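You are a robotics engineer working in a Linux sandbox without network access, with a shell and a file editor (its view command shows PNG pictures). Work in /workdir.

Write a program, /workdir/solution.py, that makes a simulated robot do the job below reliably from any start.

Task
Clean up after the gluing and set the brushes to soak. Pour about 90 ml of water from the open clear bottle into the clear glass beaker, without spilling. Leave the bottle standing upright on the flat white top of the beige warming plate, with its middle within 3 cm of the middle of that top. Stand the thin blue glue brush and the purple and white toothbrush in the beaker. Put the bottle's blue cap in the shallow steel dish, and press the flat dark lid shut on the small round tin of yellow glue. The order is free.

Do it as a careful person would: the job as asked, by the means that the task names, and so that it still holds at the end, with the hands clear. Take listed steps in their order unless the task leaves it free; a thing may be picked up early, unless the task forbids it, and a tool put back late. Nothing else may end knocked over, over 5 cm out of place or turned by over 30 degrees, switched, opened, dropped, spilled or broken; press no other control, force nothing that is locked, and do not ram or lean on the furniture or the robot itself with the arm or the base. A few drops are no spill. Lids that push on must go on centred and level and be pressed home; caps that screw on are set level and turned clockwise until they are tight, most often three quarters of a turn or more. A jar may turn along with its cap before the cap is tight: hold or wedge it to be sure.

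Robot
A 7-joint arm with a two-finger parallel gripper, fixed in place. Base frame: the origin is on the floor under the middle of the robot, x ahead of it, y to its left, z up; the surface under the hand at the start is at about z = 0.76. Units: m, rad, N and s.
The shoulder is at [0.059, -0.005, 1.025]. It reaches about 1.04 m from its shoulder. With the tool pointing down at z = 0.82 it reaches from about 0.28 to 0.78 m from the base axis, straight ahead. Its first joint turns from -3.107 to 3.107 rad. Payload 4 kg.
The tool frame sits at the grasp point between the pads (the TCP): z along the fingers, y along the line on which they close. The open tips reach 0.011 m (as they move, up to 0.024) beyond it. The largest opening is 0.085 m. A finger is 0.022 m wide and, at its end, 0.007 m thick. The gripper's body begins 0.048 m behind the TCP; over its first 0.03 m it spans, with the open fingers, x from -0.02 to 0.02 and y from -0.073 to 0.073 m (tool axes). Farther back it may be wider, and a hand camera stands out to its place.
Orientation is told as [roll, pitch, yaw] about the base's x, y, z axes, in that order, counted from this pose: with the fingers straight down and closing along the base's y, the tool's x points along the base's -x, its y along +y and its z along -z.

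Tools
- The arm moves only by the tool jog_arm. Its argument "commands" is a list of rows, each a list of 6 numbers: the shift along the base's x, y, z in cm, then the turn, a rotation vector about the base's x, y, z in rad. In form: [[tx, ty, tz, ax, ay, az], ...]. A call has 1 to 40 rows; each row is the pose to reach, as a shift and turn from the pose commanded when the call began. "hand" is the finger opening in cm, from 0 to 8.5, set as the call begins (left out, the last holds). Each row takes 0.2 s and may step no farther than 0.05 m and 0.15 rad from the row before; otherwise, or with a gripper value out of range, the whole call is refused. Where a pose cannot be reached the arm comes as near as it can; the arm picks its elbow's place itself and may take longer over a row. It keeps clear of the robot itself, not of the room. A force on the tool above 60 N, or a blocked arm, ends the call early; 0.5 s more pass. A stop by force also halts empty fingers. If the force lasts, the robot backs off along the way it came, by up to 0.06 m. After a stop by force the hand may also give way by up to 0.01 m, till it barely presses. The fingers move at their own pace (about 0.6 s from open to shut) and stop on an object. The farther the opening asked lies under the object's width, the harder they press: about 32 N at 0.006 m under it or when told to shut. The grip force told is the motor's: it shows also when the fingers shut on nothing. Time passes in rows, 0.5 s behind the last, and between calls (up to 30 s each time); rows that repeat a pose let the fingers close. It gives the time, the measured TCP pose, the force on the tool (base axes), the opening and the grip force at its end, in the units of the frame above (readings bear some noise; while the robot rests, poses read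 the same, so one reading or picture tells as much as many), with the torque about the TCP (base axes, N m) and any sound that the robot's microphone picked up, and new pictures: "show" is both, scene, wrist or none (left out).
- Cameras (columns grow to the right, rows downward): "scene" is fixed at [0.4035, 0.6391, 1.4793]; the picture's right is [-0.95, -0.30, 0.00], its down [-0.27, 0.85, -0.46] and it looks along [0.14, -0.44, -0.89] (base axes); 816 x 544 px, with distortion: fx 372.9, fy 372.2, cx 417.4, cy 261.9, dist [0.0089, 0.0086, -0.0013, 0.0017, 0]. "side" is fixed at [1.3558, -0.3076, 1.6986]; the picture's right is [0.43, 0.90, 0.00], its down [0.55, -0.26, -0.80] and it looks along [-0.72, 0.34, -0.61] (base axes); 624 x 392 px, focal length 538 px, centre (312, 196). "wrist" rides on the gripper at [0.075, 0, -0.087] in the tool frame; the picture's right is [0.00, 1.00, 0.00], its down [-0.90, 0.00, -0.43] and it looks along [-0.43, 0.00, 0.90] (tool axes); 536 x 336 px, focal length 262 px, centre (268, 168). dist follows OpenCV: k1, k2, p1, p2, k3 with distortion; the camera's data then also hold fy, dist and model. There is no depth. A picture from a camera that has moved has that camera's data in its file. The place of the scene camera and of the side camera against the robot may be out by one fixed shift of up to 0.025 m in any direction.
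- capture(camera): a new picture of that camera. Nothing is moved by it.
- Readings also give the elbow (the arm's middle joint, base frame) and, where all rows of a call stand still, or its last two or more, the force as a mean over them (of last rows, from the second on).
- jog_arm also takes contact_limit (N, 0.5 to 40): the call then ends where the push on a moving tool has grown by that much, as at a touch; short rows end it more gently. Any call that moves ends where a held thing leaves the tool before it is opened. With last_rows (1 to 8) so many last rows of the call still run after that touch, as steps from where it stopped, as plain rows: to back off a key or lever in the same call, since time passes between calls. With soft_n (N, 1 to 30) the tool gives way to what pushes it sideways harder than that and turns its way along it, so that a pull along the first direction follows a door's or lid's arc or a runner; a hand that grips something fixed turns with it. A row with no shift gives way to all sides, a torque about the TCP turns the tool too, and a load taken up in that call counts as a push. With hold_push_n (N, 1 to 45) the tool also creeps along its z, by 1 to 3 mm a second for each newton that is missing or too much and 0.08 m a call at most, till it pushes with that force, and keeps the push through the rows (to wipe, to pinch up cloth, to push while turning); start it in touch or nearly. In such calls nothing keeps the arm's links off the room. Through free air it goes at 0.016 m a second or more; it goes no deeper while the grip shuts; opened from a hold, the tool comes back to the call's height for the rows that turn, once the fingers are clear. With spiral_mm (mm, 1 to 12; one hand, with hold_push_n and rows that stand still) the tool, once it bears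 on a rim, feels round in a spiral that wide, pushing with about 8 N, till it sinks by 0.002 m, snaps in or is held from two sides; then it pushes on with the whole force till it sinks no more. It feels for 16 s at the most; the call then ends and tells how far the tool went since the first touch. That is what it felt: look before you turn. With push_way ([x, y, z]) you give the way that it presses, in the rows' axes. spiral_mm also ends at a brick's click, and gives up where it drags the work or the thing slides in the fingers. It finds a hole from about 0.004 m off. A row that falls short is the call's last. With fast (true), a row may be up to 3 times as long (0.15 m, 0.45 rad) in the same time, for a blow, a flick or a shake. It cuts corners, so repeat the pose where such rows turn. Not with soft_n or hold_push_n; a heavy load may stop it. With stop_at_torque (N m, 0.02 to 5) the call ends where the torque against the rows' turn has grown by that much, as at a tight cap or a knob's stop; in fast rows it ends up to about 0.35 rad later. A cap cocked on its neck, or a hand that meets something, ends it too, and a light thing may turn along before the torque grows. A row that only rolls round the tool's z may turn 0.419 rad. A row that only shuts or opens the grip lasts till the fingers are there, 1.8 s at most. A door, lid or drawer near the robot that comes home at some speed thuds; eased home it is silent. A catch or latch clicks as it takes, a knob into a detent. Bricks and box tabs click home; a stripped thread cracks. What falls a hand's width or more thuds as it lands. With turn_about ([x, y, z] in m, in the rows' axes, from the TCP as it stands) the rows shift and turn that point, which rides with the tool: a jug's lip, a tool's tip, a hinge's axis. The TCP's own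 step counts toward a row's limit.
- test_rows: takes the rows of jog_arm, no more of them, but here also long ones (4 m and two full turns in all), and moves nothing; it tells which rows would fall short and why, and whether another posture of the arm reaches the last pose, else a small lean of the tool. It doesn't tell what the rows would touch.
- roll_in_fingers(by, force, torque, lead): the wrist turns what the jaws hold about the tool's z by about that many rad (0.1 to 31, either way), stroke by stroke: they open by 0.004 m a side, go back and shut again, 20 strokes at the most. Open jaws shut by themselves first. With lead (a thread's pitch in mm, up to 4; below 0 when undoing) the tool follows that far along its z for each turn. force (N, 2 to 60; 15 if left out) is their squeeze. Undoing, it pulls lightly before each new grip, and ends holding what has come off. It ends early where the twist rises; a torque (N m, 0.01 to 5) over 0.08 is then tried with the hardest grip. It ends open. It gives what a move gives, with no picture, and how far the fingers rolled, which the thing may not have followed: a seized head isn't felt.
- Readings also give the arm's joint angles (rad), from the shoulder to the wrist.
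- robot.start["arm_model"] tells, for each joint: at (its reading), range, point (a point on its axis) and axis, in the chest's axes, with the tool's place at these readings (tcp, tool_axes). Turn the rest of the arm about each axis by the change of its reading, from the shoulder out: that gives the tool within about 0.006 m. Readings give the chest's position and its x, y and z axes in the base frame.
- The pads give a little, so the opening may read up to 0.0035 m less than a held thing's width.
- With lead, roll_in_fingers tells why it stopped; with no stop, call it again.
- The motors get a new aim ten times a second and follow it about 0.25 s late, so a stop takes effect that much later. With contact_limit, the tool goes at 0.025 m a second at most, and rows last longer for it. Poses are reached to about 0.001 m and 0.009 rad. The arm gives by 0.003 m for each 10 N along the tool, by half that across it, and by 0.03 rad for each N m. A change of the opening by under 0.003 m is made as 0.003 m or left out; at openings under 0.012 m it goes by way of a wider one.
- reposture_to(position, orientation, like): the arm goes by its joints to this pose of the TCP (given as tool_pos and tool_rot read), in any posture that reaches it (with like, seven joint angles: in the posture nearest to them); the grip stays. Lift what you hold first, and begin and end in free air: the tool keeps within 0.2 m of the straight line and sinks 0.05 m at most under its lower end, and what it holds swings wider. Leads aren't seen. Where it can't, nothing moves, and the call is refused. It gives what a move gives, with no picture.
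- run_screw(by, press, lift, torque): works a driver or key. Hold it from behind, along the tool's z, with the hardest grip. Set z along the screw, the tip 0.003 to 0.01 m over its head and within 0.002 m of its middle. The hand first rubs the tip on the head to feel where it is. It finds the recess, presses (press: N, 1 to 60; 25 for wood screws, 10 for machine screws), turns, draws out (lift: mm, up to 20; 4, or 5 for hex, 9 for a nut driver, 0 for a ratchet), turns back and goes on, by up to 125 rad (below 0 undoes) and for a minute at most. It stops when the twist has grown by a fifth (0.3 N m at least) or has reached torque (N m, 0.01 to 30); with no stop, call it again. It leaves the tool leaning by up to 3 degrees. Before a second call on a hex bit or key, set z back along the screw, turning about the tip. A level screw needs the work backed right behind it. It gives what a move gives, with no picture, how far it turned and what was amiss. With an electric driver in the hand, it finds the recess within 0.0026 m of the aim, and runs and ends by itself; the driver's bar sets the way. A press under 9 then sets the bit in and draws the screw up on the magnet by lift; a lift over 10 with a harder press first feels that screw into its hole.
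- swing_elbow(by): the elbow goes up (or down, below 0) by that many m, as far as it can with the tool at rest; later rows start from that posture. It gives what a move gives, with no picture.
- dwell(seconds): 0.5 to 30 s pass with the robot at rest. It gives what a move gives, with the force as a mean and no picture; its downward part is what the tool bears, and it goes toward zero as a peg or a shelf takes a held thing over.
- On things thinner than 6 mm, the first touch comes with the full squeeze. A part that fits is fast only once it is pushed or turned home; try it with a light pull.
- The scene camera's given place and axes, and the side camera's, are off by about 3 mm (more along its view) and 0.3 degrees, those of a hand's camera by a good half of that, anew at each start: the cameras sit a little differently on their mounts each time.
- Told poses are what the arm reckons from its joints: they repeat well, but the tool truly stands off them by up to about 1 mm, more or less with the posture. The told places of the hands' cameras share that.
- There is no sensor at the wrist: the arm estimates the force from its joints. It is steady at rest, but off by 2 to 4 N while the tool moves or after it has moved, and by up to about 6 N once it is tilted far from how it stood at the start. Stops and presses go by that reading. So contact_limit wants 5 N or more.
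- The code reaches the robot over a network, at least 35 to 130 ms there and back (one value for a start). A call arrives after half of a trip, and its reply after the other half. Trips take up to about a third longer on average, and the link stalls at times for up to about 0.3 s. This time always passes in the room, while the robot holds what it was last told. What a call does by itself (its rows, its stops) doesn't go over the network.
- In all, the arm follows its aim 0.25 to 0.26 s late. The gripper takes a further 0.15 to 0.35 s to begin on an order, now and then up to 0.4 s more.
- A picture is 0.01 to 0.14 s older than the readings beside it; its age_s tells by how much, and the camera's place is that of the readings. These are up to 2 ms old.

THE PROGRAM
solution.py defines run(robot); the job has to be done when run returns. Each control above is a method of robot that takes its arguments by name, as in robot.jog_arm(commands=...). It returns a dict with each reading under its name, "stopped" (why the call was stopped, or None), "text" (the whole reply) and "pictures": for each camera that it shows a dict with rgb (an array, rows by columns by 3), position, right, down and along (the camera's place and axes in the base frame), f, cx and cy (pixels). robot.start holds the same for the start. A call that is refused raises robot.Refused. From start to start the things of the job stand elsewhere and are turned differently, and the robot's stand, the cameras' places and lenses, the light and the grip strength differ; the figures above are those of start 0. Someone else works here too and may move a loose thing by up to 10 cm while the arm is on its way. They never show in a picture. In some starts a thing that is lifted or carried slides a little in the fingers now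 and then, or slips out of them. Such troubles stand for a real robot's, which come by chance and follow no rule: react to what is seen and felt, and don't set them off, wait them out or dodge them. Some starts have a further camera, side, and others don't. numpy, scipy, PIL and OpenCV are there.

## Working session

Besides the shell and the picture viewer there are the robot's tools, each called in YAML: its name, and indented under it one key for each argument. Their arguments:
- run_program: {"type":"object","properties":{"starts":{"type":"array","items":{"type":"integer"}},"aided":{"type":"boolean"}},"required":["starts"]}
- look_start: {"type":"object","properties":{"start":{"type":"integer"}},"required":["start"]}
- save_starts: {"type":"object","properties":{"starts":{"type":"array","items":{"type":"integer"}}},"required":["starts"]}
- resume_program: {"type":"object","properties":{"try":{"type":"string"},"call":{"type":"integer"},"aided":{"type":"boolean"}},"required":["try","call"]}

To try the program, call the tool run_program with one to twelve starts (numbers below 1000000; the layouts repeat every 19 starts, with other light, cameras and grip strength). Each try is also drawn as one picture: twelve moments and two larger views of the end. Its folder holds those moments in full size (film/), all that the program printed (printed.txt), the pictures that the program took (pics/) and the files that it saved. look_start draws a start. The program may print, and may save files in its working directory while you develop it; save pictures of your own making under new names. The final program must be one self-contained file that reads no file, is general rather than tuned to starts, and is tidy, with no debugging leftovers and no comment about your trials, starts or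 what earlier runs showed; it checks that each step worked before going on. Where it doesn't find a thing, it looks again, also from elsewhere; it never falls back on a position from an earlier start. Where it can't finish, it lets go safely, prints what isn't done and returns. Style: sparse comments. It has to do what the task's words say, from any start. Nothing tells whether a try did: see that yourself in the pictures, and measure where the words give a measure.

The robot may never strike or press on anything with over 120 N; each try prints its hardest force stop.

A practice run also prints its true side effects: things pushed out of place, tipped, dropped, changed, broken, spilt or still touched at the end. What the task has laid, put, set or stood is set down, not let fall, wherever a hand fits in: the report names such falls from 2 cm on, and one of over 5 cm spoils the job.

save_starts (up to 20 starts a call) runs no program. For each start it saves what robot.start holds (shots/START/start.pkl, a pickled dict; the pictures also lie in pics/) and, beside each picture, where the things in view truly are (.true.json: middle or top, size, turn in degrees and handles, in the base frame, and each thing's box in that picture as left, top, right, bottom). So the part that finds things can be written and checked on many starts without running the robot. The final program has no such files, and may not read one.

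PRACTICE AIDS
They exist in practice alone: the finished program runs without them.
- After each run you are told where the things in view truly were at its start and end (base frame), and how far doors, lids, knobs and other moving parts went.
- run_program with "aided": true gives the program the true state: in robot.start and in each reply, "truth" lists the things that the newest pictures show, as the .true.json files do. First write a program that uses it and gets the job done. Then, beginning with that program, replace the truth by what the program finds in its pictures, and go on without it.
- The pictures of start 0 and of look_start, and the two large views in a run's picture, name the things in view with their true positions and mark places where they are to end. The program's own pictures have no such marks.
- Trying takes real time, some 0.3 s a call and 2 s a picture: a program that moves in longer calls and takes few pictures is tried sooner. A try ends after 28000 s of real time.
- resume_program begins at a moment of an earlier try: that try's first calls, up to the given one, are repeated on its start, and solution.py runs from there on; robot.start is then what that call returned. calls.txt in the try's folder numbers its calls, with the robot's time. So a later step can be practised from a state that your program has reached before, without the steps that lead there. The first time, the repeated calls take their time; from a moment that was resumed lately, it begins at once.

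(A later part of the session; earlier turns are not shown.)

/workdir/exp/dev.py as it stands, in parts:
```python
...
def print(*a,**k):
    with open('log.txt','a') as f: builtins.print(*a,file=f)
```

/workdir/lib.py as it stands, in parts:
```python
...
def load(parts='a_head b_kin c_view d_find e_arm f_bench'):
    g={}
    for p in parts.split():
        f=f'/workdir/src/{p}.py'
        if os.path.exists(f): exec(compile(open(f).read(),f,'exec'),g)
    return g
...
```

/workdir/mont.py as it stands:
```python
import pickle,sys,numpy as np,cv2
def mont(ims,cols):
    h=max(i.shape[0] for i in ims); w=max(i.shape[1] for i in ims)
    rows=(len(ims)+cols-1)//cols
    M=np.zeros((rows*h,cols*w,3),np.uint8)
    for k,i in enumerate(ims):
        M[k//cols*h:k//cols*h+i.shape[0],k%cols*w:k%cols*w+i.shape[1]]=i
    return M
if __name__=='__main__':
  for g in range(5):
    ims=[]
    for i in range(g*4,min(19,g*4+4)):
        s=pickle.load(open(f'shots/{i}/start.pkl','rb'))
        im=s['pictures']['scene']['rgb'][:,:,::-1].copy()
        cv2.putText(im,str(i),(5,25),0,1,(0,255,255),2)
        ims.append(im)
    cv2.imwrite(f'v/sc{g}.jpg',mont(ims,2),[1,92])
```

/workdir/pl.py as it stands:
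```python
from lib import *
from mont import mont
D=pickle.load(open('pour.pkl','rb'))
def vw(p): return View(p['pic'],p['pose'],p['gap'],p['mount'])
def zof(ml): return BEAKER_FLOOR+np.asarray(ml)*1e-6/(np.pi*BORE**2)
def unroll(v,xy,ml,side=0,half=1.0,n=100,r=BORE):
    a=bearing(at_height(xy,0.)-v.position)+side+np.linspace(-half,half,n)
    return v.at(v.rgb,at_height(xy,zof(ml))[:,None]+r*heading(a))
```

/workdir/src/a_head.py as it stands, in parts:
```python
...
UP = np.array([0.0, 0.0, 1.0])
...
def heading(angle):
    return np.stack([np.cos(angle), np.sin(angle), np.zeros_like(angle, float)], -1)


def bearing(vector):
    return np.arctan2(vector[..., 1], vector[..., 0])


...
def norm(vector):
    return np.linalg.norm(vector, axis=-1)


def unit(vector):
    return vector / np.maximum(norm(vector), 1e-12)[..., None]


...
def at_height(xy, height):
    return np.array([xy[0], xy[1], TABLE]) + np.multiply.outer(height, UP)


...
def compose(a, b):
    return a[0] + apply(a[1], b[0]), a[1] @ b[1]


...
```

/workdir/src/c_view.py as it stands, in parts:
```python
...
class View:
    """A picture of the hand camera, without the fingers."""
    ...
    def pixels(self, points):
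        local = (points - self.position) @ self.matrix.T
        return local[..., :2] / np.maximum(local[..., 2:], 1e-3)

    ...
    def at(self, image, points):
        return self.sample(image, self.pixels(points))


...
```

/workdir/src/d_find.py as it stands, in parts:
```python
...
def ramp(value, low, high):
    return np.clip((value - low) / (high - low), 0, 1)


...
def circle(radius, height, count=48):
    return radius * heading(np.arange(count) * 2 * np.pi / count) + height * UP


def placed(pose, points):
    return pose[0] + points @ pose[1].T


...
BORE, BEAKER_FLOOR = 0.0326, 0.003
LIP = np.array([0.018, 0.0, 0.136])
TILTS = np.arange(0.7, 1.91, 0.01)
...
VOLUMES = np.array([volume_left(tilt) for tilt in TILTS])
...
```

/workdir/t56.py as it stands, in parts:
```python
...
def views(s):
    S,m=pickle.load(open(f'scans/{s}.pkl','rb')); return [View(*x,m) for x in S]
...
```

View /workdir/v/s.jpg

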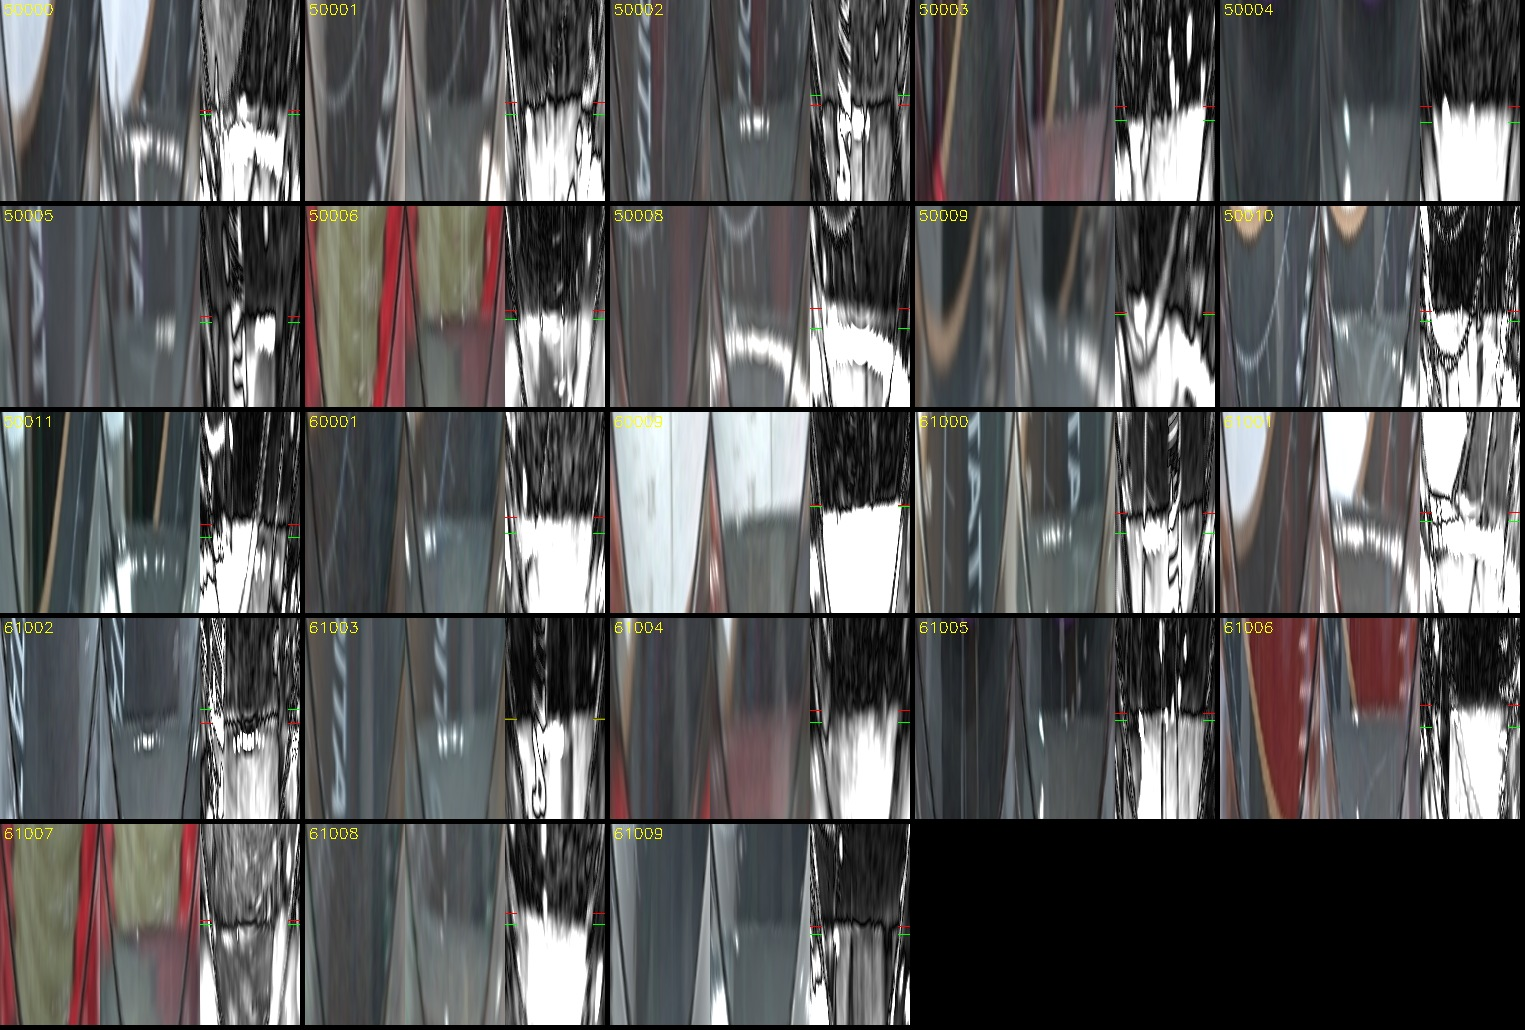

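```bash
cd /workdir && cat > gl.py <<'EOF'
from lib import *
from mont import mont
GG=pickle.load(open('gauge2.pkl','rb'))
def vw(p): return View(p['pic'],p['pose'],p['gap'],p['mount'])
def zof(ml): return .002+np.asarray(ml)*1e-6/(np.pi*BORE**2)
EOF
cat > t66.py <<'EOF'
from gl import *
ims=[]
for s,d in GG.items():
    if s[9:] not in sys.argv[1:]: continue
    a,g=d['after'][-1]; v=vw(a); xy=a['spots']['beaker'][0]
    p=v.pixels(at_height(xy,.06)[None])[0]; k=4; w,h=100,62
    x0,y0=int(p[0])-w,int(p[1])-h
    im=cv2.warpAffine(np.uint8(np.clip(v.rgb[:,:,::-1]*1.4,0,255)),np.float32([[k,0,-k*x0+(k-1)/2],[0,k,-k*y0+(k-1)/2]]),(2*w*k,2*h*k),flags=cv2.INTER_CUBIC)
    for r,z,col in (.0335,.094,(0,255,255)),(.033,.001,(255,255,0)),(BORE,zof(d['true']),(0,255,0)):
        for q in (v.pixels(at_height(xy,0.)+circle(r,z,24))-[x0,y0])*k+(k-1)/2: cv2.circle(im,tuple(np.int32(q*8).tolist()),10,col,-1,cv2.LINE_AA,3)
    cv2.putText(im,s[9:],(5,20),0,.6,(0,255,255),1); ims.append(im)
cv2.imwrite('v/s.jpg',mont(ims,2),[1,93])
EOF
python3 t66.py 50002 61002 61000 61006 50008 60001
```

```text
(no output)
```

View /workdir/v/s.jpg

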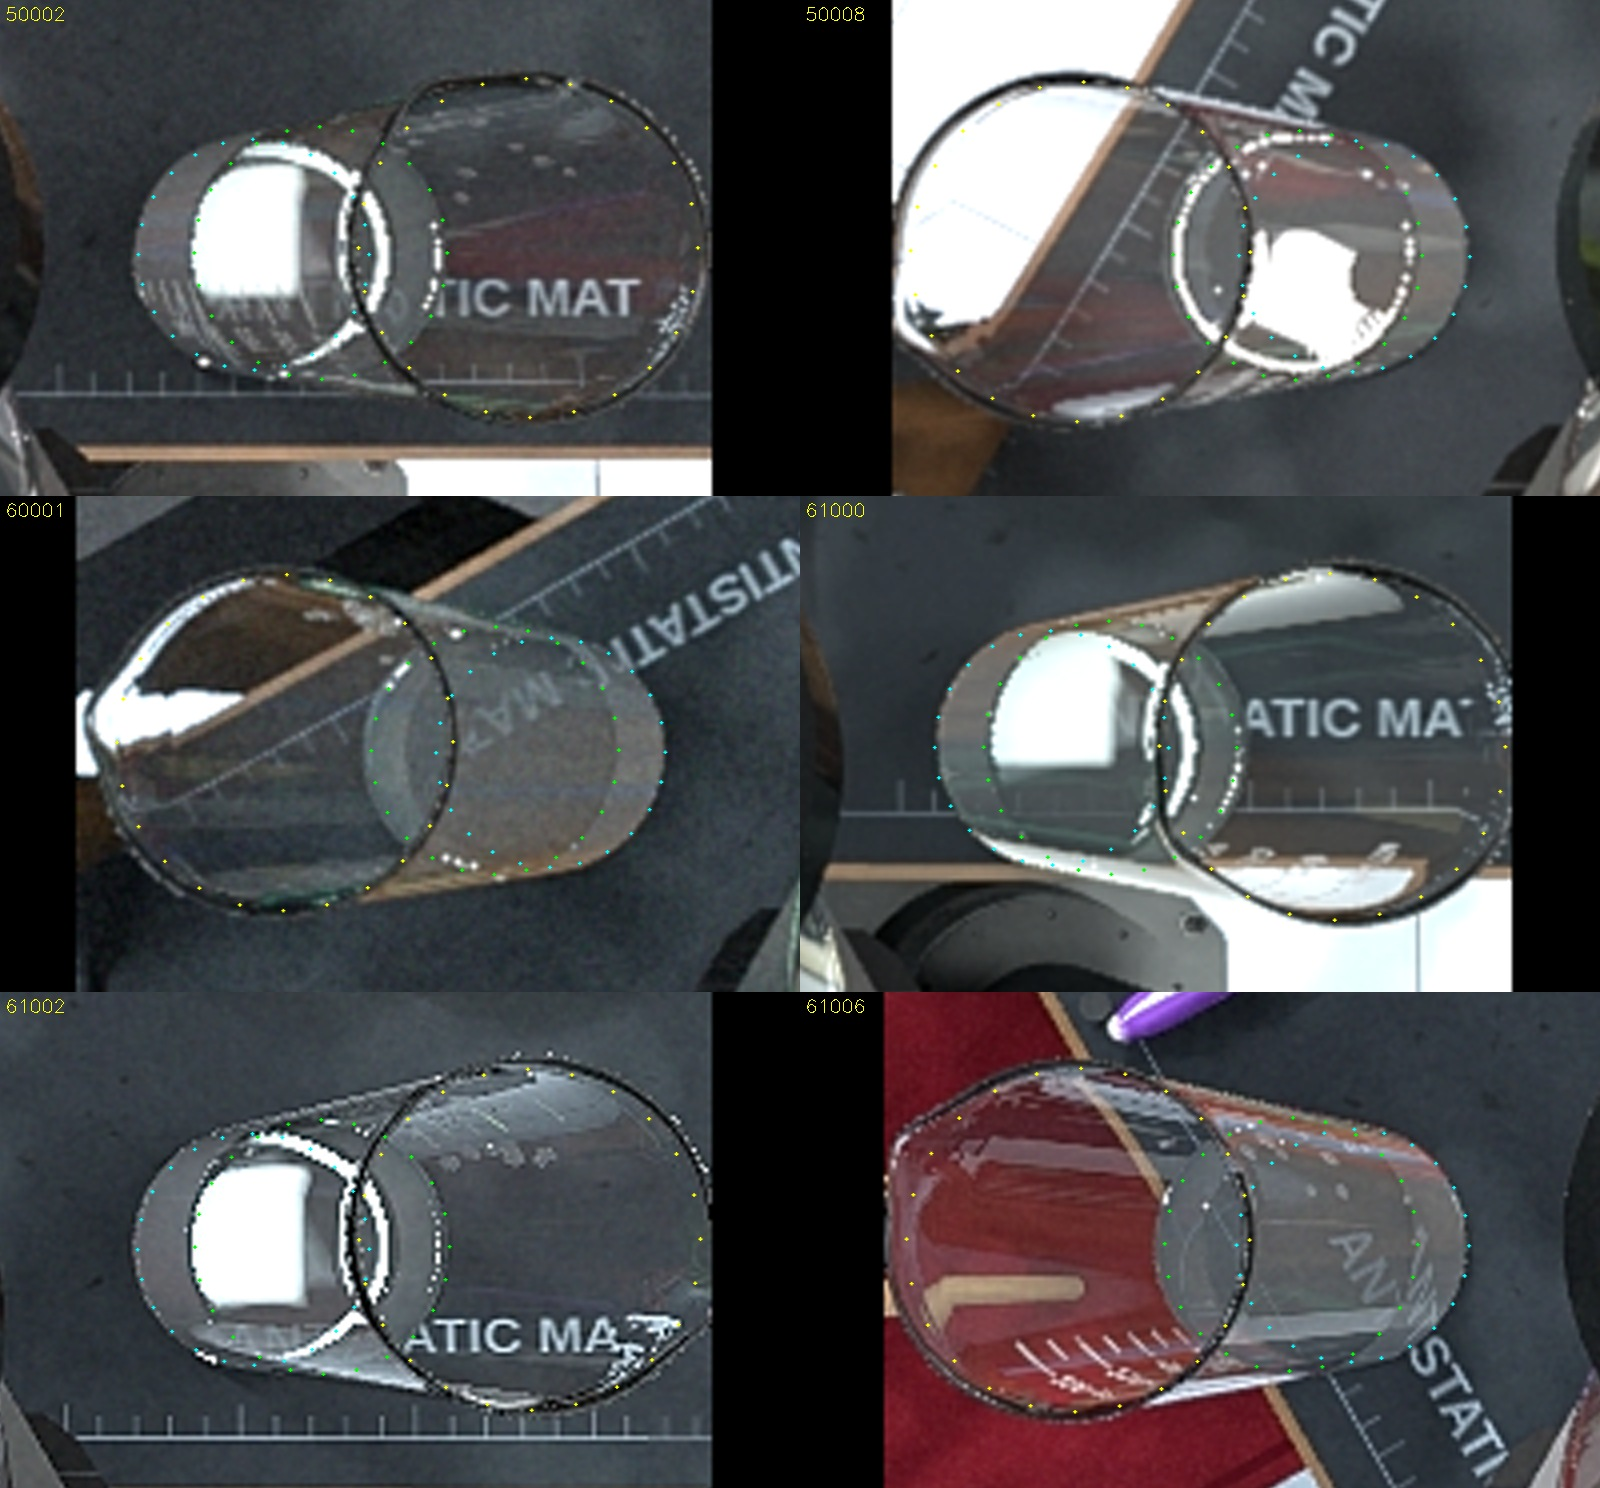

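```bash
cd /workdir && cat > t67.py <<'EOF'
from gl import *
def rim(view,xy,R=.0345,H=.095,half=1.1,m=.0011):
    b=bearing(at_height(xy,0.)-view.position); sh=np.arange(-.004,.00401,.0001)
    arc=at_height(xy,H)-R*heading(b+np.linspace(-half,half,61))
    grey=np.log(view.at(view.rgb,arc+sh[:,None,None]*heading(b)).mean(-1)+10)
    dark=np.tanh(ndimage.gaussian_filter1d(grey,m/.0001*.6,0,order=2,mode='nearest')*150).mean(1)
    return xy+sh[np.argmax(dark)]*heading(b)[:2],dark.max(),sh[np.argmax(dark)]
def strips(before,after,xy,amounts,r=BORE+.0007,half=.9):
    angles = bearing(at_height(xy, 0.0) - after.position) + np.linspace(-half, half, 61)
    points = at_height(xy, zof(amounts))[:, None] + r * heading(angles)
    old = before.rgb * np.median((after.rgb + 5) / (before.rgb + 5), (0, 1))
    texture = before.at(cv2.GaussianBlur(norm(cv2.morphologyEx(old, cv2.MORPH_GRADIENT, np.ones((3, 3)))), (0, 0), 1.0), points)
    return after.at(after.rgb, points), before.at(old, points), texture
def g_old(before,after,xy,least=0):
    amounts=np.arange(least,180.,.5); A,B,texture=strips(before,after,xy,amounts)
    change = norm(ndimage.gaussian_filter(A-B, (1, 1.5, 0), mode="nearest"))
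    trust = 1 / (1 + (texture / 40) ** 2)
    wet = (trust * (ramp(change - 0.15 * texture, 4, 14) - 0.5)).sum(1) / (trust.sum(1) + 3)
    return float(amounts[np.argmax(np.cumsum(wet))])
def g_new(before,after,xy,least=0,w=24,mode=0):
    amounts=np.arange(least,180.,.5); A,B,texture=strips(before,after,xy,amounts)
    change = norm(ndimage.gaussian_filter(A-B, (1, 1.5, 0), mode="nearest"))
    trust = 1 / (1 + (texture / 40) ** 2)
    wet = (trust * (ramp(change - 0.15 * texture, 4, 14) - 0.5)).sum(1) / (trust.sum(1) + 3)
    i=np.argmax(np.cumsum(wet))
    if mode==0:
        full=np.median(change[max(i-2*w,0):max(i-w//3,1)],0); half=np.maximum(.5*full,5)
        wet=(trust*(ramp(change,.6*half,1.4*half)-.5)).sum(1)/(trust.sum(1)+3)
        return float(amounts[np.argmax(np.cumsum(wet))])
    e=norm(ndimage.gaussian_filter(A-B,(w/4,1.5,0),order=(1,0,0),mode='nearest')) if mode==1 else norm(ndimage.gaussian_filter(A,(w/4,1.5,0),order=(1,0,0),mode='nearest'))
    lo,hi=max(i-30,0),i+30; e=e[lo:hi]; e=e/(e.max(0)+.1); return float(amounts[lo+np.argmax(e.mean(1))])
if __name__=='__main__':
  R=[]
  for s,d in GG.items():
    a,g=d['after'][-1]; b=vw(d['before']); v=vw(a); xy=a['spots']['beaker'][0]
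    x1,q1,s1=rim(v,xy); x0,q0,s0=rim(b,xy)
    r=np.array([g_old(b,v,xy),g_old(b,v,x1),g_new(b,v,x1),g_new(b,v,x1,mode=1),g_new(b,v,x1,mode=2),g_new(b,v,x1,w=12,mode=1),g_new(b,v,x1,w=12,mode=2)])-d['true']; R.append(r)
    print(s,'rim %.1f %.1f q %.2f'%(1000*s1,1000*s0,q1),r.round(1))
  print(np.mean(R,0).round(1),np.std(R,0).round(1))
EOF
python3 t67.py
```

```text
017_start50000 rim 0.1 0.1 q 0.39 [  2.6   2.1  -7.9 -10.9  -9.9 -11.4 -10.9]
017_start50001 rim -0.1 -0.3 q 0.45 [5.7 6.2 4.7 5.2 7.7 5.2 7.7]
017_start50002 rim -1.3 -1.3 q 0.47 [-4.7  0.8 -0.2 -2.2 -2.7 -4.7 -5.2]
017_start50003 rim 0.2 -1.0 q 0.09 [7.3 6.3 1.8 1.3 1.3 1.3 1.3]
017_start50004 rim -0.1 -0.5 q 0.13 [8.  8.5 6.  7.  7.  6.5 6.5]
017_start50005 rim -0.8 -0.9 q 0.17 [3.  6.5 6.  5.5 6.  5.5 6. ]
017_start50006 rim -0.9 -0.9 q 0.59 [4.3 8.3 6.8 5.3 5.8 4.8 5.3]
017_start50008 rim 0.4 0.1 q 0.43 [ 10.1   8.6 -81.9  -5.4  -5.9  -6.4  -6.4]
017_start50009 rim -0.0 0.5 q 0.22 [  1.5   1.5  -4.5 -12.5 -11.5 -13.  -12.5]
017_start50010 rim -0.1 -0.3 q 0.56 [5.  5.5 4.5 4.5 5.  5.  5. ]
017_start50011 rim 0.4 0.2 q 0.61 [  6.8   4.8   3.3 -10.2 -10.2 -10.2 -10.2]
020_start60001 rim -0.0 -0.0 q 0.44 [8.5 8.5 6.5 7.  7.  7.  7.5]
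020_start60009 rim -1.3 -0.9 q 0.38 [0.6 6.1 2.1 2.1 2.1 2.6 2.6]
020_start61000 rim -0.1 -0.4 q 0.33 [10.2 10.7  7.7  4.7  4.2  2.2  2.2]
020_start61001 rim 0.4 0.1 q 0.43 [  4.7   2.7 -88.8  -5.3 -12.3 -11.3 -11.3]
020_start61002 rim -1.2 -1.2 q 0.50 [-6.7 -1.7 -3.2 -1.2 -0.2 -8.2  0.3]
020_start61003 rim -1.0 -1.2 q 0.45 [ 0.8  5.3  2.8  1.8  1.8 -0.7 -0.2]
020_start61004 rim -0.2 -0.1 q 0.17 [6.2 7.2 4.2 5.7 6.2 5.7 6.2]
020_start61005 rim -1.0 -0.8 q 0.39 [3.6 8.1 6.6 8.1 8.1 8.1 8.1]
020_start61006 rim 0.1 0.1 q 0.48 [11.5 11.   9.   9.5  9.   9.   9. ]
020_start61007 rim -0.7 -0.7 q 0.48 [2.  5.  4.5 3.5 3.5 3.5 3. ]
020_start61008 rim 0.1 -0.3 q 0.10 [ 5.2  4.7  2.2  1.2  0.7 -0.3 -0.3]
020_start61009 rim -0.6 -0.7 q 0.47 [4.2 6.7 6.7 7.2 7.2 7.2 7.2]
[ 4.4  5.8 -4.4  1.4  1.3  0.3  0.9] [ 4.3  3.  25.3  6.2  6.6  6.9  6.8]
```

```bash
cd /workdir && cat > t68.py <<'EOF'
exec(open('t67.py').read().split("if __name__")[0])
def rim2(views,xy,half=1.1,m=.0013,R=.0345,H=.095):
    b=bearing(at_height(xy,0.)-views[0].position); sh=np.arange(-.003,.00301,.0001)
    arc=at_height(xy,H)+sh[:,None,None]*heading(b); way=heading(b+np.linspace(-half,half,61)); dark=0
    for v in views:
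        g=np.log(cv2.GaussianBlur(v.rgb.mean(-1),(0,0),.7)+10); a,c,e=(v.at(g,arc-(R+k*m)*way) for k in (-1,0,1))
        dark=dark+np.tanh((np.minimum(a,e)-c)/.15).mean(1)
    return xy+sh[np.argmax(dark)]*heading(b)[:2],dark.max()/len(views),sh[np.argmax(dark)]
def g3(before,after,xy,cap,least=0,r=.0345,half=.9,sm=1):
    amounts=np.arange(least,180.,.5); A,B,texture=strips(before,after,xy,amounts,r,half)
    change = norm(ndimage.gaussian_filter(A-B, (sm, 1.5, 0), mode="nearest"))- 0.15 * texture
    trust = 1 / (1 + (texture / 40) ** 2)
    f=lambda lo,hi: np.argmax(np.cumsum((trust * (ramp(change, lo, hi) - 0.5)).sum(1) / (trust.sum(1) + 3)))
    i=f(4,14)
    if cap:
        half=np.clip(.5*np.median(change[max(i-24,0):max(i-6,1)],0),5,cap); i=f(.5*half,1.5*half)
    return amounts[i]
R=[]
for s,d in GG.items():
    a,g=d['after'][-1]; b=vw(d['before']); v=vw(a); xy=a['spots']['beaker'][0]
    x1,q1,s1=rim2([v,b],xy); x2,q2,s2=rim2([v,b],xy,m=.002); x3,q3,s3=rim2([v,b],xy,half=1.6,m=.0016)
    r=np.array([g3(b,v,x1,0),g3(b,v,x2,0),g3(b,v,x3,0),g3(b,v,x3,12),g3(b,v,x3,20),g3(b,v,x3,12,half=1.2),g3(b,v,x3,0,half=1.2),g3(b,v,x3,0,sm=4)])-d['true']; R.append(r)
    print(s,'rim %.1f %.1f %.1f q %.2f %.2f %.2f'%(1000*s1,1000*s2,1000*s3,q1,q2,q3),r.round(1))
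print(np.mean(R,0).round(1),np.std(R,0).round(1))
EOF
python3 t68.py
```

```text
017_start50000 rim 0.2 -0.0 0.1 q 0.31 0.60 0.38 [-5.4 -4.4 -4.9 -4.4 -4.4 -5.4 -5.9 -4.9]
017_start50001 rim -0.2 -0.3 -0.2 q 0.50 0.63 0.33 [ 1.2  1.7  1.2  0.7 -0.3  0.2  0.7  1.2]
017_start50002 rim -1.2 -1.3 -1.3 q 0.41 0.53 0.30 [-5.2 -4.7 -4.7 -5.2 -5.7 -5.7 -5.2 -4.7]
017_start50003 rim -0.9 -1.0 -0.9 q -0.16 0.07 -0.05 [5.3 5.8 5.3 4.3 2.3 3.3 4.3 5.8]
017_start50004 rim -0.3 -0.6 -0.5 q 0.08 0.25 -0.10 [3.5 4.5 4.5 3.5 2.  3.  3.5 4.5]
017_start50005 rim -0.7 -0.8 -0.8 q 0.27 0.45 0.16 [-0.   0.5  0.5  0.5 -0.  -1.  -2.5  0.5]
017_start50006 rim -0.9 -1.1 -1.1 q 0.69 0.86 0.31 [2.8 3.8 3.8 2.8 1.8 2.3 3.3 4.3]
017_start50008 rim 0.5 0.6 0.5 q 0.36 0.56 0.33 [2.6 2.6 2.6 2.1 2.1 2.6 3.1 3.1]
017_start50009 rim -0.1 0.2 0.1 q -0.05 0.16 -0.04 [ -3.5  -4.5  -4.   -4.   -6.5 -10.   -9.5  -4. ]
017_start50010 rim -0.1 -0.1 -0.1 q 0.69 0.78 0.61 [-0.5 -0.5 -0.5 -0.5 -1.5 -1.  -0.5 -0. ]
017_start50011 rim 0.5 0.8 0.7 q 0.50 0.59 0.36 [-1.2 -2.7 -2.2 -2.2 -2.7 -5.2 -5.7 -2.7]
020_start60001 rim 0.2 0.3 0.2 q 0.60 0.65 0.19 [ 1.5  1.5  1.5  1.  -0.   1.   1.5  2. ]
020_start60009 rim -1.0 -1.1 -1.0 q 0.39 0.68 0.47 [-0.4  0.1 -0.4 -0.4 -1.4 -0.9 -0.4  0.6]
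020_start61000 rim -0.2 -0.2 -0.2 q 0.14 0.39 -0.11 [5.7 5.7 5.7 5.2 4.2 4.2 4.7 5.7]
020_start61001 rim 0.5 0.4 0.4 q 0.26 0.56 0.40 [-5.3 -5.3 -5.3 -6.3 -8.3 -7.3 -5.8 -4.3]
020_start61002 rim -1.3 -1.4 -1.3 q 0.39 0.64 0.37 [-6.7 -6.2 -6.7 -7.2 -9.2 -7.7 -6.7 -7.2]
020_start61003 rim -1.1 -1.2 -1.2 q 0.42 0.53 0.30 [-0.2  0.3  0.3 -0.2 -1.2 -1.2 -0.7  0.3]
020_start61004 rim -0.0 -0.0 -0.1 q 0.08 0.22 -0.05 [ 0.7  0.7  1.2  0.2 -0.3  0.7  0.7  1.2]
020_start61005 rim -0.9 -1.1 -0.9 q 0.36 0.43 0.15 [1.6 2.6 1.6 1.1 1.1 1.1 1.6 2.1]
020_start61006 rim 0.4 0.5 0.5 q 0.64 0.66 0.55 [4.5 4.  4.  3.5 2.  3.  4.  4.5]
020_start61007 rim -0.8 -1.0 -0.9 q 0.61 0.74 0.39 [-0.   1.   0.5 -0.  -1.  -0.   0.5  1. ]
020_start61008 rim -0.2 -0.0 -0.1 q -0.21 0.05 0.07 [ 0.7 -0.3  0.2 -0.3 -1.8 -1.3 -0.8  0.2]
020_start61009 rim -0.6 -0.3 -0.5 q 0.27 0.38 0.17 [ 1.2 -0.3  0.7  0.7  0.2  0.2  0.2  0.2]
[ 0.1  0.2  0.2 -0.2 -1.3 -1.1 -0.7  0.4] [3.4 3.4 3.4 3.3 3.4 3.8 3.9 3.5]
```

```bash
cd /workdir && cat > t69.py <<'EOF'
from pl import *
import re
F=[]
for s,d in D.items():
    T=[(float(a),None if b=='None' else float(b),float(c)) for a,b,c in re.findall(r'tilt \S+ (\S+) left (\S+) poured (\S+)',d['txt'])]
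    top=[(a,b,c) for (a,b,c),(n,_,_) in zip(T,T[1:]) if n<30 and a>60 and b]
    g=[v for _,v in d['after']]
    if len(top)!=len(g): print(s,'?',top,g); continue
    k=next(i for i,v in enumerate(g) if v>10); V0=top[k][1]+g[k]
    print(s,'V0 %.0f'%V0,' '.join(f'[aim {a[1]-b[1]:.0f} got {y-x:.0f}]' for a,b,x,y in zip(top[k:],top[k+1:],g[k:],g[k+1:])))
    for a,b,v in d['flow']:
        c=compose(b['pose'],b['held']); left=np.interp(np.arccos(c[1][2,2]),TILTS,VOLUMES)
        F.append(dict(s=s,ex=V0-left,a=a,b=b,v=v,lip=placed(c,LIP),c=c))
pickle.dump([f for f in F if f['ex']>-75],open('flow.pkl','wb'))
pickle.dump([f for f in F if f['ex']<=-75][::3],open('flow_dry.pkl','wb'))
EOF
python3 t69.py
```

```text
014_start114 V0 207 [aim 72 got 12]
014_start116 V0 211 [aim 72 got 30]
014_start117 V0 213 
014_start118 V0 220 [aim 72 got 12]
014_start119 V0 217 [aim 72 got 16]
014_start120 V0 202 [aim 72 got 2]
014_start121 V0 197 [aim 72 got 2] [aim 7 got 4]
016_start123 V0 211 [aim 72 got -1] [aim 12 got 9] [aim 13 got 4]
016_start126 V0 228 
016_start127 V0 210 [aim 72 got 36]
016_start128 V0 202 [aim 72 got 26]
016_start129 V0 219 [aim 72 got 22]
016_start130 V0 218 
016_start131 V0 196 [aim 72 got 33]
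016_start132 V0 196 [aim 72 got 26]
016_start134 V0 223 
016_start138 V0 220 
017_start50000 V0 131 [aim 23 got 24]
017_start50001 V0 128 [aim 25 got 31]
017_start50002 V0 125 [aim 28 got 33]
017_start50003 V0 129 [aim 11 got 13]
017_start50004 V0 131 [aim 22 got 26]
017_start50005 V0 136 [aim 5 got 4]
017_start50006 V0 129 [aim 24 got 28]
017_start50008 V0 123 [aim 16 got 20]
017_start50009 V0 141 [aim 14 got 16]
017_start50010 V0 138 [aim 17 got 20]
017_start50011 V0 151 [aim 31 got 33]
020_start60001 V0 127 [aim 13 got 12]
020_start60009 V0 132 [aim 30 got 32] [aim 7 got 12]
020_start61000 V0 148 [aim 20 got 23]
020_start61001 V0 122 [aim 17 got 20]
020_start61002 V0 116 [aim 23 got 24]
020_start61003 V0 127 [aim 26 got 30]
020_start61004 V0 126 [aim 14 got 20]
020_start61005 V0 134 [aim 20 got 25]
020_start61006 V0 133 
020_start61007 V0 142 [aim 26 got 32]
020_start61008 V0 130 [aim 10 got 17]
020_start61009 V0 134 [aim 20 got 22]
```

```bash
cd /workdir && grep -m12 -A14 'stirring 4[0-9]' runs/016_start138/log.txt | grep -v held | tail -22 | cut -c1-120; cat > t70.py <<'EOF'
from lib import *
from mont import mont
def vw(p): return View(p['pic'],p['pose'],p['gap'],p['mount'])
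F=[f for f in pickle.load(open('flow.pkl','rb')) if f['s'][:3] in('017','020')]
F=sorted([f for f in F if -22<f['ex']<14],key=lambda f:f['ex']); ims=[]
print(len(F))
for f in F[int(sys.argv[1]):int(sys.argv[2])]:
    a,b=vw(f['a']),vw(f['b']); p=a.pixels(f['lip'][None])[0]; x,y=int(p[0]),int(p[1])
    cr=lambda im:np.pad(im,((150,150),(150,150),(0,0)))[y+150-70:y+150+50,x+150-50:x+150+50]
    ch=norm(cv2.GaussianBlur(b.rgb-a.rgb,(0,0),1.5)); ch=ch/(np.median(ch)+.5)
    im=np.uint8(np.clip(np.hstack([cr(a.rgb[...,::-1]),cr(b.rgb[...,::-1]),cr(np.repeat(ch[...,None]*20,3,-1))]),0,255)); im=np.pad(im,((14,2),(0,6),(0,0)))
    cv2.putText(im,f"{f['s'][9:]} ex {f['ex']:.0f} v {f['v']}",(3,11),0,.42,(0,255,255),1); ims.append(im)
cv2.imwrite('v/s.jpg',mont(ims,5),[1,93])
EOF
python3 t70.py 0 60
```

```text
   stirring 40 1.2
  tilt 126.0 78.1 left None poured 0.0
   stirring 42 1.3
  tilt 129.1 79.6 left None poured 0.0
   stirring 44 1.3
  tilt 132.0 81.1 left None poured 0.0
   stirring 46 1.5
  tilt 135.1 82.7 left None poured 0.0
   stirring 48 1.3
  tilt 138.0 84.2 left None poured 0.0
   stirring 50 1.4
  tilt 141.0 85.8 left None poured 0.0
   stirring 52 7.2
  tilt 144.0 87.4 left None poured 0.0
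  refit 54 True [-0.8 -0.   1.4] [-0.     0.063 -0.   ]
   stirring 54 14.8
  tilt 152.8 97.9 left 104.46192900623613 poured 0.0
  tilt 161.7 28.6 left 104.46192900623613 poured 0.0
   gauge 55 115.5
  -> True
pour the water enough_poured 168.2
  -> True
50
```

View /workdir/v/s.jpg

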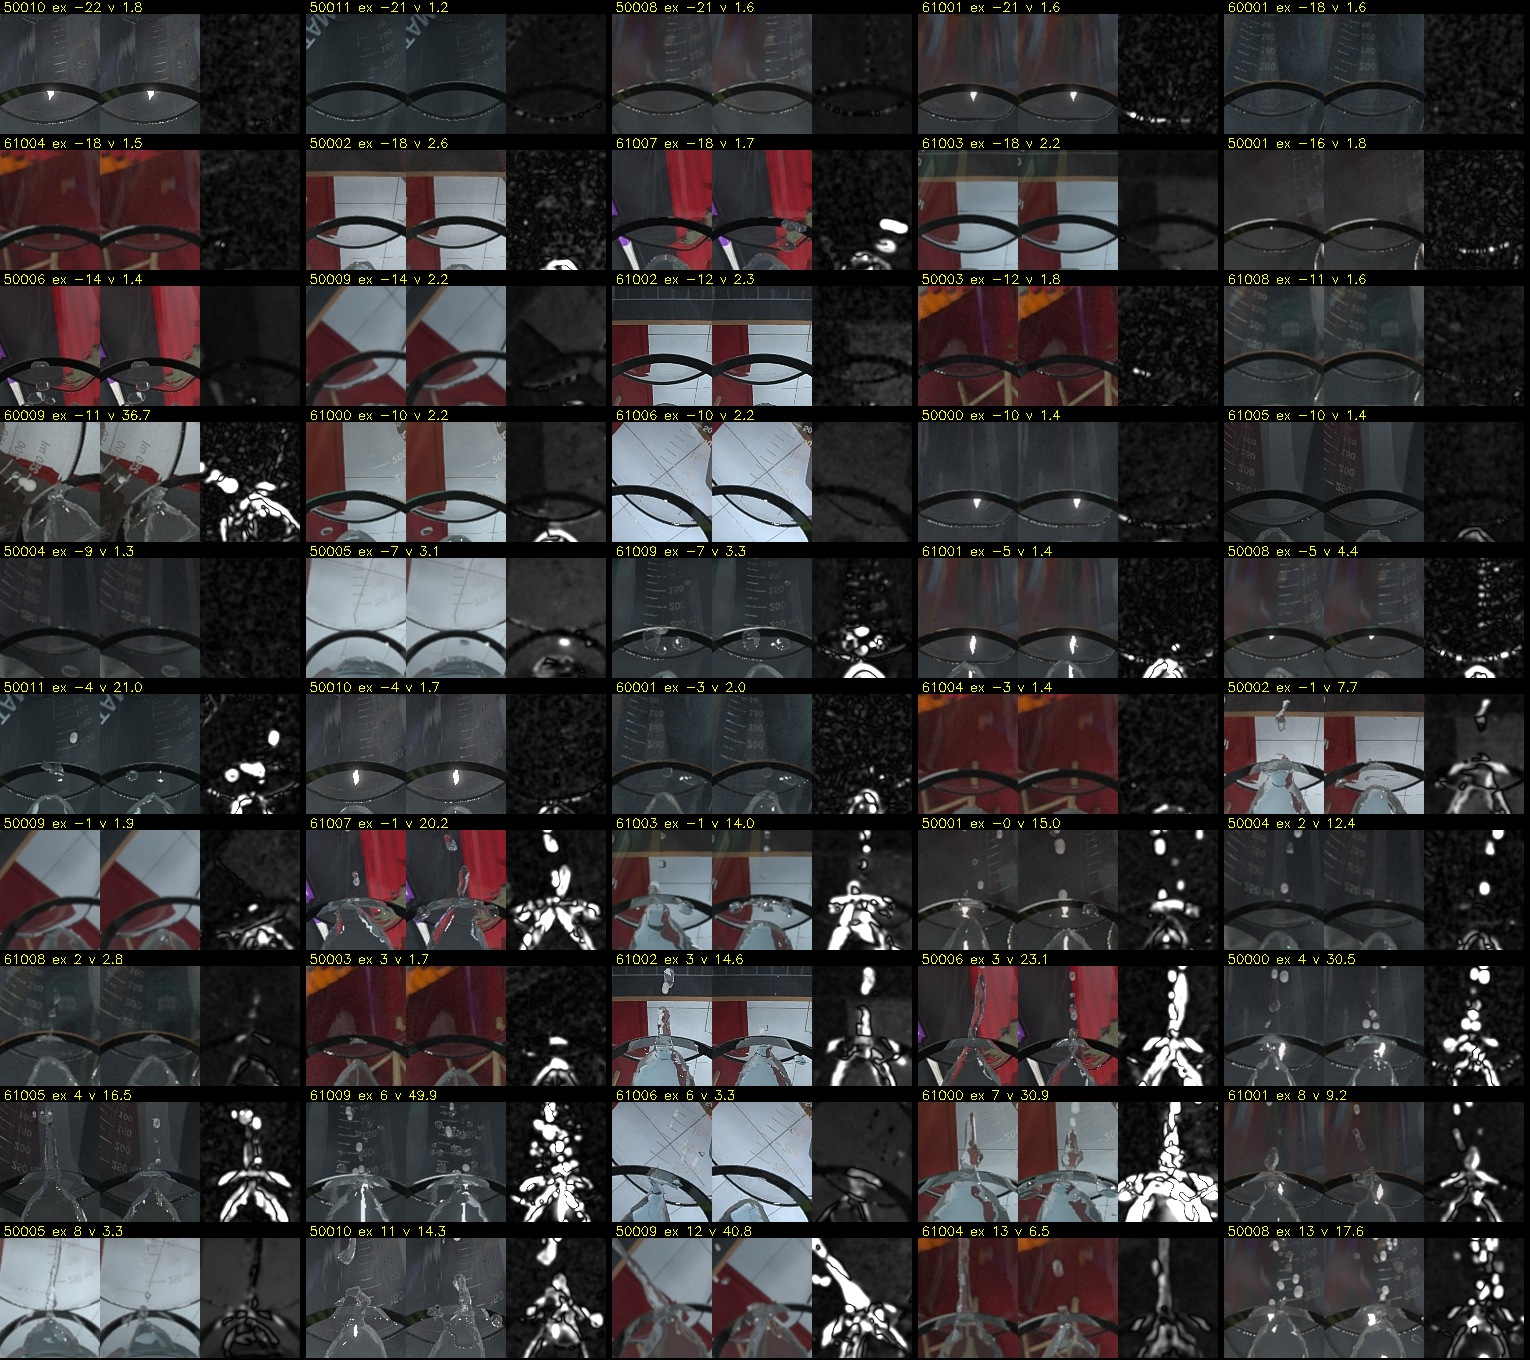

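```bash
cd /workdir && cat > t71.py <<'EOF'
from lib import *
def vw(p): return View(p['pic'],p['pose'],p['gap'],p['mount'])
F=pickle.load(open('flow.pkl','rb'))+pickle.load(open('flow_dry.pkl','rb'))
def near(first,change,lip,w=.008,top=-.001,q=97,add=.5):
    aside = unit(np.cross(lip - first.position, UP))
    across, down = np.meshgrid(np.linspace(-w, w, 41), np.linspace(top, 0.03, 61))
    return np.percentile(first.at(change, lip + across[..., None] * aside - down[..., None] * UP), q) / (np.median(change) + add)
R=[]
for f in F:
    a,b=vw(f['a']),vw(f['b']); lip=f['lip']
    c0=norm(cv2.GaussianBlur(b.rgb-a.rgb,(0,0),1.5))
    old=a.rgb*np.median((b.rgb+5)/(a.rgb+5),(0,1)); c1=norm(cv2.GaussianBlur(b.rgb-old,(0,0),1.5))
    d=b.rgb-old; c2=norm(cv2.GaussianBlur(d,(0,0),1.5)-cv2.GaussianBlur(d,(0,0),8))
    ex=f['ex']-(72 if f['s'][:3] in('014','016') else 0)
    R.append((ex,f['s'],near(a,c0,lip),near(a,c1,lip),near(a,c2,lip),near(a,c2,lip,.012),near(a,c2,lip,.012,q=98,add=1),np.median(c0),np.median(c1),np.median(c2)))
R.sort()
for r in R:
    if r[0]>-8 or max(r[2:7])>3.3: print('%4.0f %s'%r[:2],np.round(r[2:],1))
print(len(R))
EOF
python3 t71.py
```

```text
-158 020_start61009 [ 1.4  2.6  4.6  3.8  3.4 13.1  1.8  0.7]
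-145 016_start128 [2.4 4.8 4.5 4.3 3.4 5.3 1.1 0.9]
-140 017_start50008 [1.9 3.4 2.9 2.6 2.2 2.8 0.8 0.7]
-131 016_start128 [3.8 3.8 3.6 3.3 2.8 1.1 1.1 0.9]
-122 016_start132 [3.5 7.3 6.7 5.5 4.5 1.5 0.6 0.5]
-122 016_start126 [3.5 3.5 3.3 2.8 2.5 1.1 1.1 0.9]
-117 016_start128 [1.9 3.9 3.6 3.1 2.6 6.  1.  0.8]
-116 016_start130 [3.4 3.6 3.4 3.1 2.8 1.9 1.5 1.4]
-115 014_start120 [1.9 2.8 2.6 5.1 5.1 6.  1.7 1.6]
-115 020_start61009 [ 1.6  4.6  7.6  4.6  5.  18.5  1.9  0.6]
-110 016_start132 [1.8 5.  5.4 4.9 3.7 9.1 1.  0.6]
 -98 020_start61009 [1.3 3.  3.7 3.4 2.6 6.1 0.9 0.6]
 -93 014_start121 [2.1 3.3 3.1 3.2 3.  3.1 1.3 1.2]
 -88 016_start128 [2.1 4.4 4.2 4.1 3.2 6.3 1.  0.8]
 -84 020_start61000 [2.3 2.7 3.2 3.7 3.  8.6 1.3 0.7]
 -80 016_start132 [ 1.4  3.5  4.9  3.8  3.3 10.1  1.1  0.6]
 -74 014_start119 [1.7 3.8 2.4 2.2 2.2 5.6 1.  0.8]
 -72 020_start61009 [3.8 3.8 3.8 3.1 2.4 0.5 0.5 0.5]
 -68 017_start50005 [2.9 3.5 4.4 5.  4.3 8.2 1.  0.5]
 -68 020_start61009 [5.6 5.6 5.9 4.8 4.  0.8 0.8 0.7]
 -67 014_start114 [3.1 3.3 3.1 2.6 2.6 1.6 1.3 1.2]
 -67 017_start50011 [1.3 3.7 3.6 3.2 3.1 4.5 1.1 0.9]
 -65 016_start132 [ 1.3  2.6  3.5  3.1  2.5 12.8  1.4  0.6]
 -65 017_start50008 [ 1.4  2.6  3.4  3.   2.5 12.   1.5  0.8]
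 -64 017_start50010 [ 1.8  4.1  4.3  4.2  3.8 10.7  2.   1.6]
 -64 017_start50009 [2.1 4.4 4.8 3.8 3.6 4.5 0.7 0.6]
 -57 014_start120 [2.5 3.5 3.  3.4 3.7 2.7 1.5 1.4]
 -56 014_start114 [3.5 3.5 3.6 2.9 3.  1.2 1.2 1.2]
 -53 020_start61009 [1.6 3.9 4.7 3.8 3.1 5.  0.7 0.5]
 -52 017_start50005 [3.  3.1 3.6 3.8 2.9 5.3 0.9 0.6]
 -51 016_start134 [2.4 2.  2.5 3.5 3.4 2.1 1.3 1.3]
 -50 016_start132 [4.  6.4 6.  5.2 4.1 1.4 0.6 0.5]
 -49 014_start116 [2.9 3.8 3.4 2.7 2.7 1.9 1.4 1.3]
 -48 016_start126 [ 1.2  2.   3.7  2.9  2.8 21.4  2.5  1.1]
 -46 017_start50010 [1.6 4.2 4.  3.  3.1 8.3 1.5 1.3]
 -45 014_start121 [1.7 3.9 4.2 4.3 3.7 7.1 1.3 1.1]
 -43 016_start130 [ 2.6  2.6  3.5  3.4  3.  15.2  1.9  1.4]
 -42 017_start50001 [3.  4.3 4.1 3.  3.2 2.5 1.4 1.3]
 -36 020_start61009 [2.7 6.  6.1 5.4 4.4 3.4 0.8 0.7]
 -36 017_start50005 [3.6 4.1 4.1 4.6 3.7 1.3 0.6 0.6]
 -34 017_start50008 [1.3 4.6 5.9 4.4 4.2 9.9 1.3 0.8]
 -33 016_start126 [1.6 4.4 3.9 3.1 3.1 4.5 1.  0.9]
 -33 016_start132 [1.4 6.1 7.9 7.1 6.2 9.1 1.  0.5]
 -32 016_start123 [1.8 4.2 3.  2.7 2.3 6.5 0.9 0.7]
 -24 020_start61009 [1.6 3.7 4.9 3.6 3.1 8.8 1.1 0.5]
 -23 017_start50005 [2.9 3.3 3.7 3.6 3.  4.3 0.7 0.5]
 -23 020_start60009 [2.6 2.8 4.1 3.4 3.5 2.8 1.6 1.5]
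 -21 017_start50008 [ 1.6  4.   5.3  4.4  4.1 11.9  1.5  0.9]
 -21 016_start132 [4.4 4.4 4.9 4.4 3.5 1.  1.  0.5]
 -18 020_start61007 [1.7 1.9 8.5 8.  7.5 2.5 0.9 0.8]
 -11 020_start60009 [36.7 36.7 30.3 24.5 25.5  1.7  1.7  1.6]
  -7 017_start50005 [3.1 4.  5.7 5.2 4.2 5.7 0.8 0.5]
  -7 020_start61009 [3.3 7.1 8.4 7.2 5.9 2.5 0.8 0.7]
  -5 020_start61001 [1.4 1.4 1.3 1.4 1.1 0.9 0.9 0.8]
  -5 017_start50008 [4.4 4.4 4.4 3.3 3.3 1.  1.  0.8]
  -5 016_start131 [22.9 68.  59.7 46.4 43.1  3.6  0.8  0.8]
  -5 014_start121 [2.3 2.3 2.2 2.2 1.8 1.2 1.2 1.1]
  -4 017_start50011 [21.  37.9 25.5 12.  19.4  2.3  1.   0.9]
  -4 016_start127 [16.8 22.7 20.3 16.7 16.3  2.5  1.7  1.6]
  -4 017_start50010 [1.7 2.3 2.3 2.1 1.8 3.4 1.4 1.3]
  -4 016_start134 [2.4 2.  2.  1.9 1.6 2.8 1.3 1.2]
  -3 014_start116 [16.1 45.5 42.5 34.  34.4  5.3  1.5  1.4]
  -3 016_start123 [1.5 1.5 1.5 1.5 1.2 3.5 0.8 0.6]
  -3 020_start60001 [2.  2.1 2.1 2.1 2.  2.1 1.8 1.7]
  -3 020_start61004 [1.4 1.7 1.7 1.7 1.4 3.1 1.3 1.2]
  -3 014_start117 [ 1.4  1.8  1.7  2.   1.6 11.1  1.5  1. ]
  -2 016_start132 [ 44.  109.6  87.7  69.7  61.2   2.4   0.7   0.6]
  -1 017_start50002 [ 7.7 37.  38.4 31.  29.4 11.6  1.7  1.4]
  -1 017_start50009 [1.9 3.1 2.7 2.2 1.9 2.2 0.7 0.6]
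  -1 020_start61007 [20.2 48.  42.6 34.9 30.8  3.3  1.1  1. ]
  -1 020_start61003 [14.  49.9 47.7 39.  33.2  4.3  0.7  0.6]
  -1 016_start126 [2.1 2.1 1.9 2.1 1.9 1.3 1.  0.9]
  -0 017_start50001 [15.  54.8 48.1 40.9 36.7  6.5  1.5  1.2]
   2 017_start50004 [12.4 25.  16.7 11.9 13.   3.3  1.3  1.2]
   2 020_start61008 [ 2.8 13.3 12.7  8.5  9.8 14.5  1.9  1.4]
   2 014_start119 [21.7 39.2 36.4 36.6 29.1  2.2  1.   1. ]
   2 016_start128 [17.5 85.8 94.7 89.3 81.9  7.6  1.1  0.9]
   3 017_start50003 [1.7 2.1 2.9 2.5 2.5 3.8 1.7 1.5]
   3 016_start130 [ 4.5 12.6 10.   7.2  8.1  8.1  1.7  1.4]
   3 020_start61002 [14.6 66.5 51.5 41.9 39.1  7.7  1.3  1.1]
   3 017_start50006 [23.1 47.8 42.2 36.7 30.3  2.1  0.7  0.7]
   4 016_start129 [ 40.3 128.   91.   81.8  67.3   4.6   1.    0.9]
   4 017_start50000 [30.5 61.9 49.6 37.2 38.8  3.   1.2  1.2]
   4 020_start61005 [16.5 36.4 31.8 25.6 23.9  3.   1.1  1.1]
   5 014_start120 [ 8.  38.9 42.  34.2 38.8 11.3  2.   1.6]
   6 014_start118 [52.8 52.8 42.7 35.7 34.6  1.5  1.5  1.4]
   6 016_start138 [1.3 1.7 1.6 1.5 1.2 5.3 0.9 0.8]
   6 020_start61009 [49.9 82.8 77.3 56.8 51.5  1.3  0.6  0.6]
   6 020_start61006 [ 3.3 23.8 22.2 14.5 17.1 17.6  1.8  1.2]
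   7 020_start61000 [30.9 46.2 40.4 35.8 27.7  1.2  0.7  0.6]
   8 020_start61001 [ 9.2 34.  28.3 20.9 20.4  5.4  1.1  0.9]
   8 014_start114 [15.  40.3 35.5 26.  28.6  4.   1.3  1.2]
   8 017_start50005 [ 3.3 16.8 26.1 22.5 18.4 16.2  1.8  0.6]
  10 016_start134 [2.6 5.9 5.9 5.  4.6 6.3 1.4 1.3]
  11 017_start50010 [14.3 39.  30.9 27.6 24.5  5.   1.4  1.3]
  11 014_start121 [54.2 99.  61.2 50.1 47.4  2.7  1.3  1.2]
  12 017_start50009 [40.8 99.2 71.8 64.3 48.2  2.4  0.6  0.6]
  12 016_start123 [ 86.3 175.1 134.1 121.2  95.6   2.    0.7   0.7]
  13 020_start61004 [ 6.5 38.7 35.3 32.7 28.  12.9  2.1  1.4]
  13 017_start50008 [17.6 79.7 78.4 70.3 59.   7.7  1.4  1.1]
  14 014_start117 [ 8.7 41.7 53.6 45.1 39.3 10.5  1.5  1. ]
  14 016_start126 [ 7.1 43.8 45.  34.4 31.1 11.8  1.4  1. ]
  16 020_start60001 [19.5 23.6 20.3 17.3 16.8  2.3  1.9  1.8]
  16 017_start50003 [63.5 63.5 49.6 44.8 41.8  1.7  1.7  1.6]
  17 020_start61008 [35.4 35.4 29.3 21.7 23.9  1.7  1.7  1.5]
  17 016_start130 [ 8.8 31.1 25.5 22.1 20.3  9.5  1.8  1.5]
  19 020_start61006 [ 5.5 41.7 40.8 49.2 43.5 11.6  1.4  1.1]
  21 014_start120 [41.2 41.2 31.8 29.9 25.9  1.8  1.8  1.7]
  21 016_start134 [30.6 41.4 33.5 23.9 25.6  2.1  1.4  1.3]
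  22 016_start138 [1.4 1.4 1.3 1.3 1.  4.9 0.9 0.8]
  23 017_start50005 [ 6.1 30.  44.4 40.4 30.9 11.2  1.4  0.6]
  27 016_start126 [26.7 51.1 44.2 37.9 33.4  2.5  1.1  1.1]
  27 014_start117 [31.8 62.2 58.2 55.1 47.3  2.6  1.1  1.1]
  32 016_start130 [34.2 34.2 32.8 28.7 26.1  1.6  1.6  1.5]
  35 016_start138 [ 8.4 60.2 43.7 30.8 30.5  9.9  1.1  0.7]
  35 020_start61006 [52.6 54.8 48.4 42.3 36.1  1.4  1.3  1.1]
  50 016_start138 [14.8 57.8 47.8 42.7 34.7  5.6  0.9  0.8]
399
```

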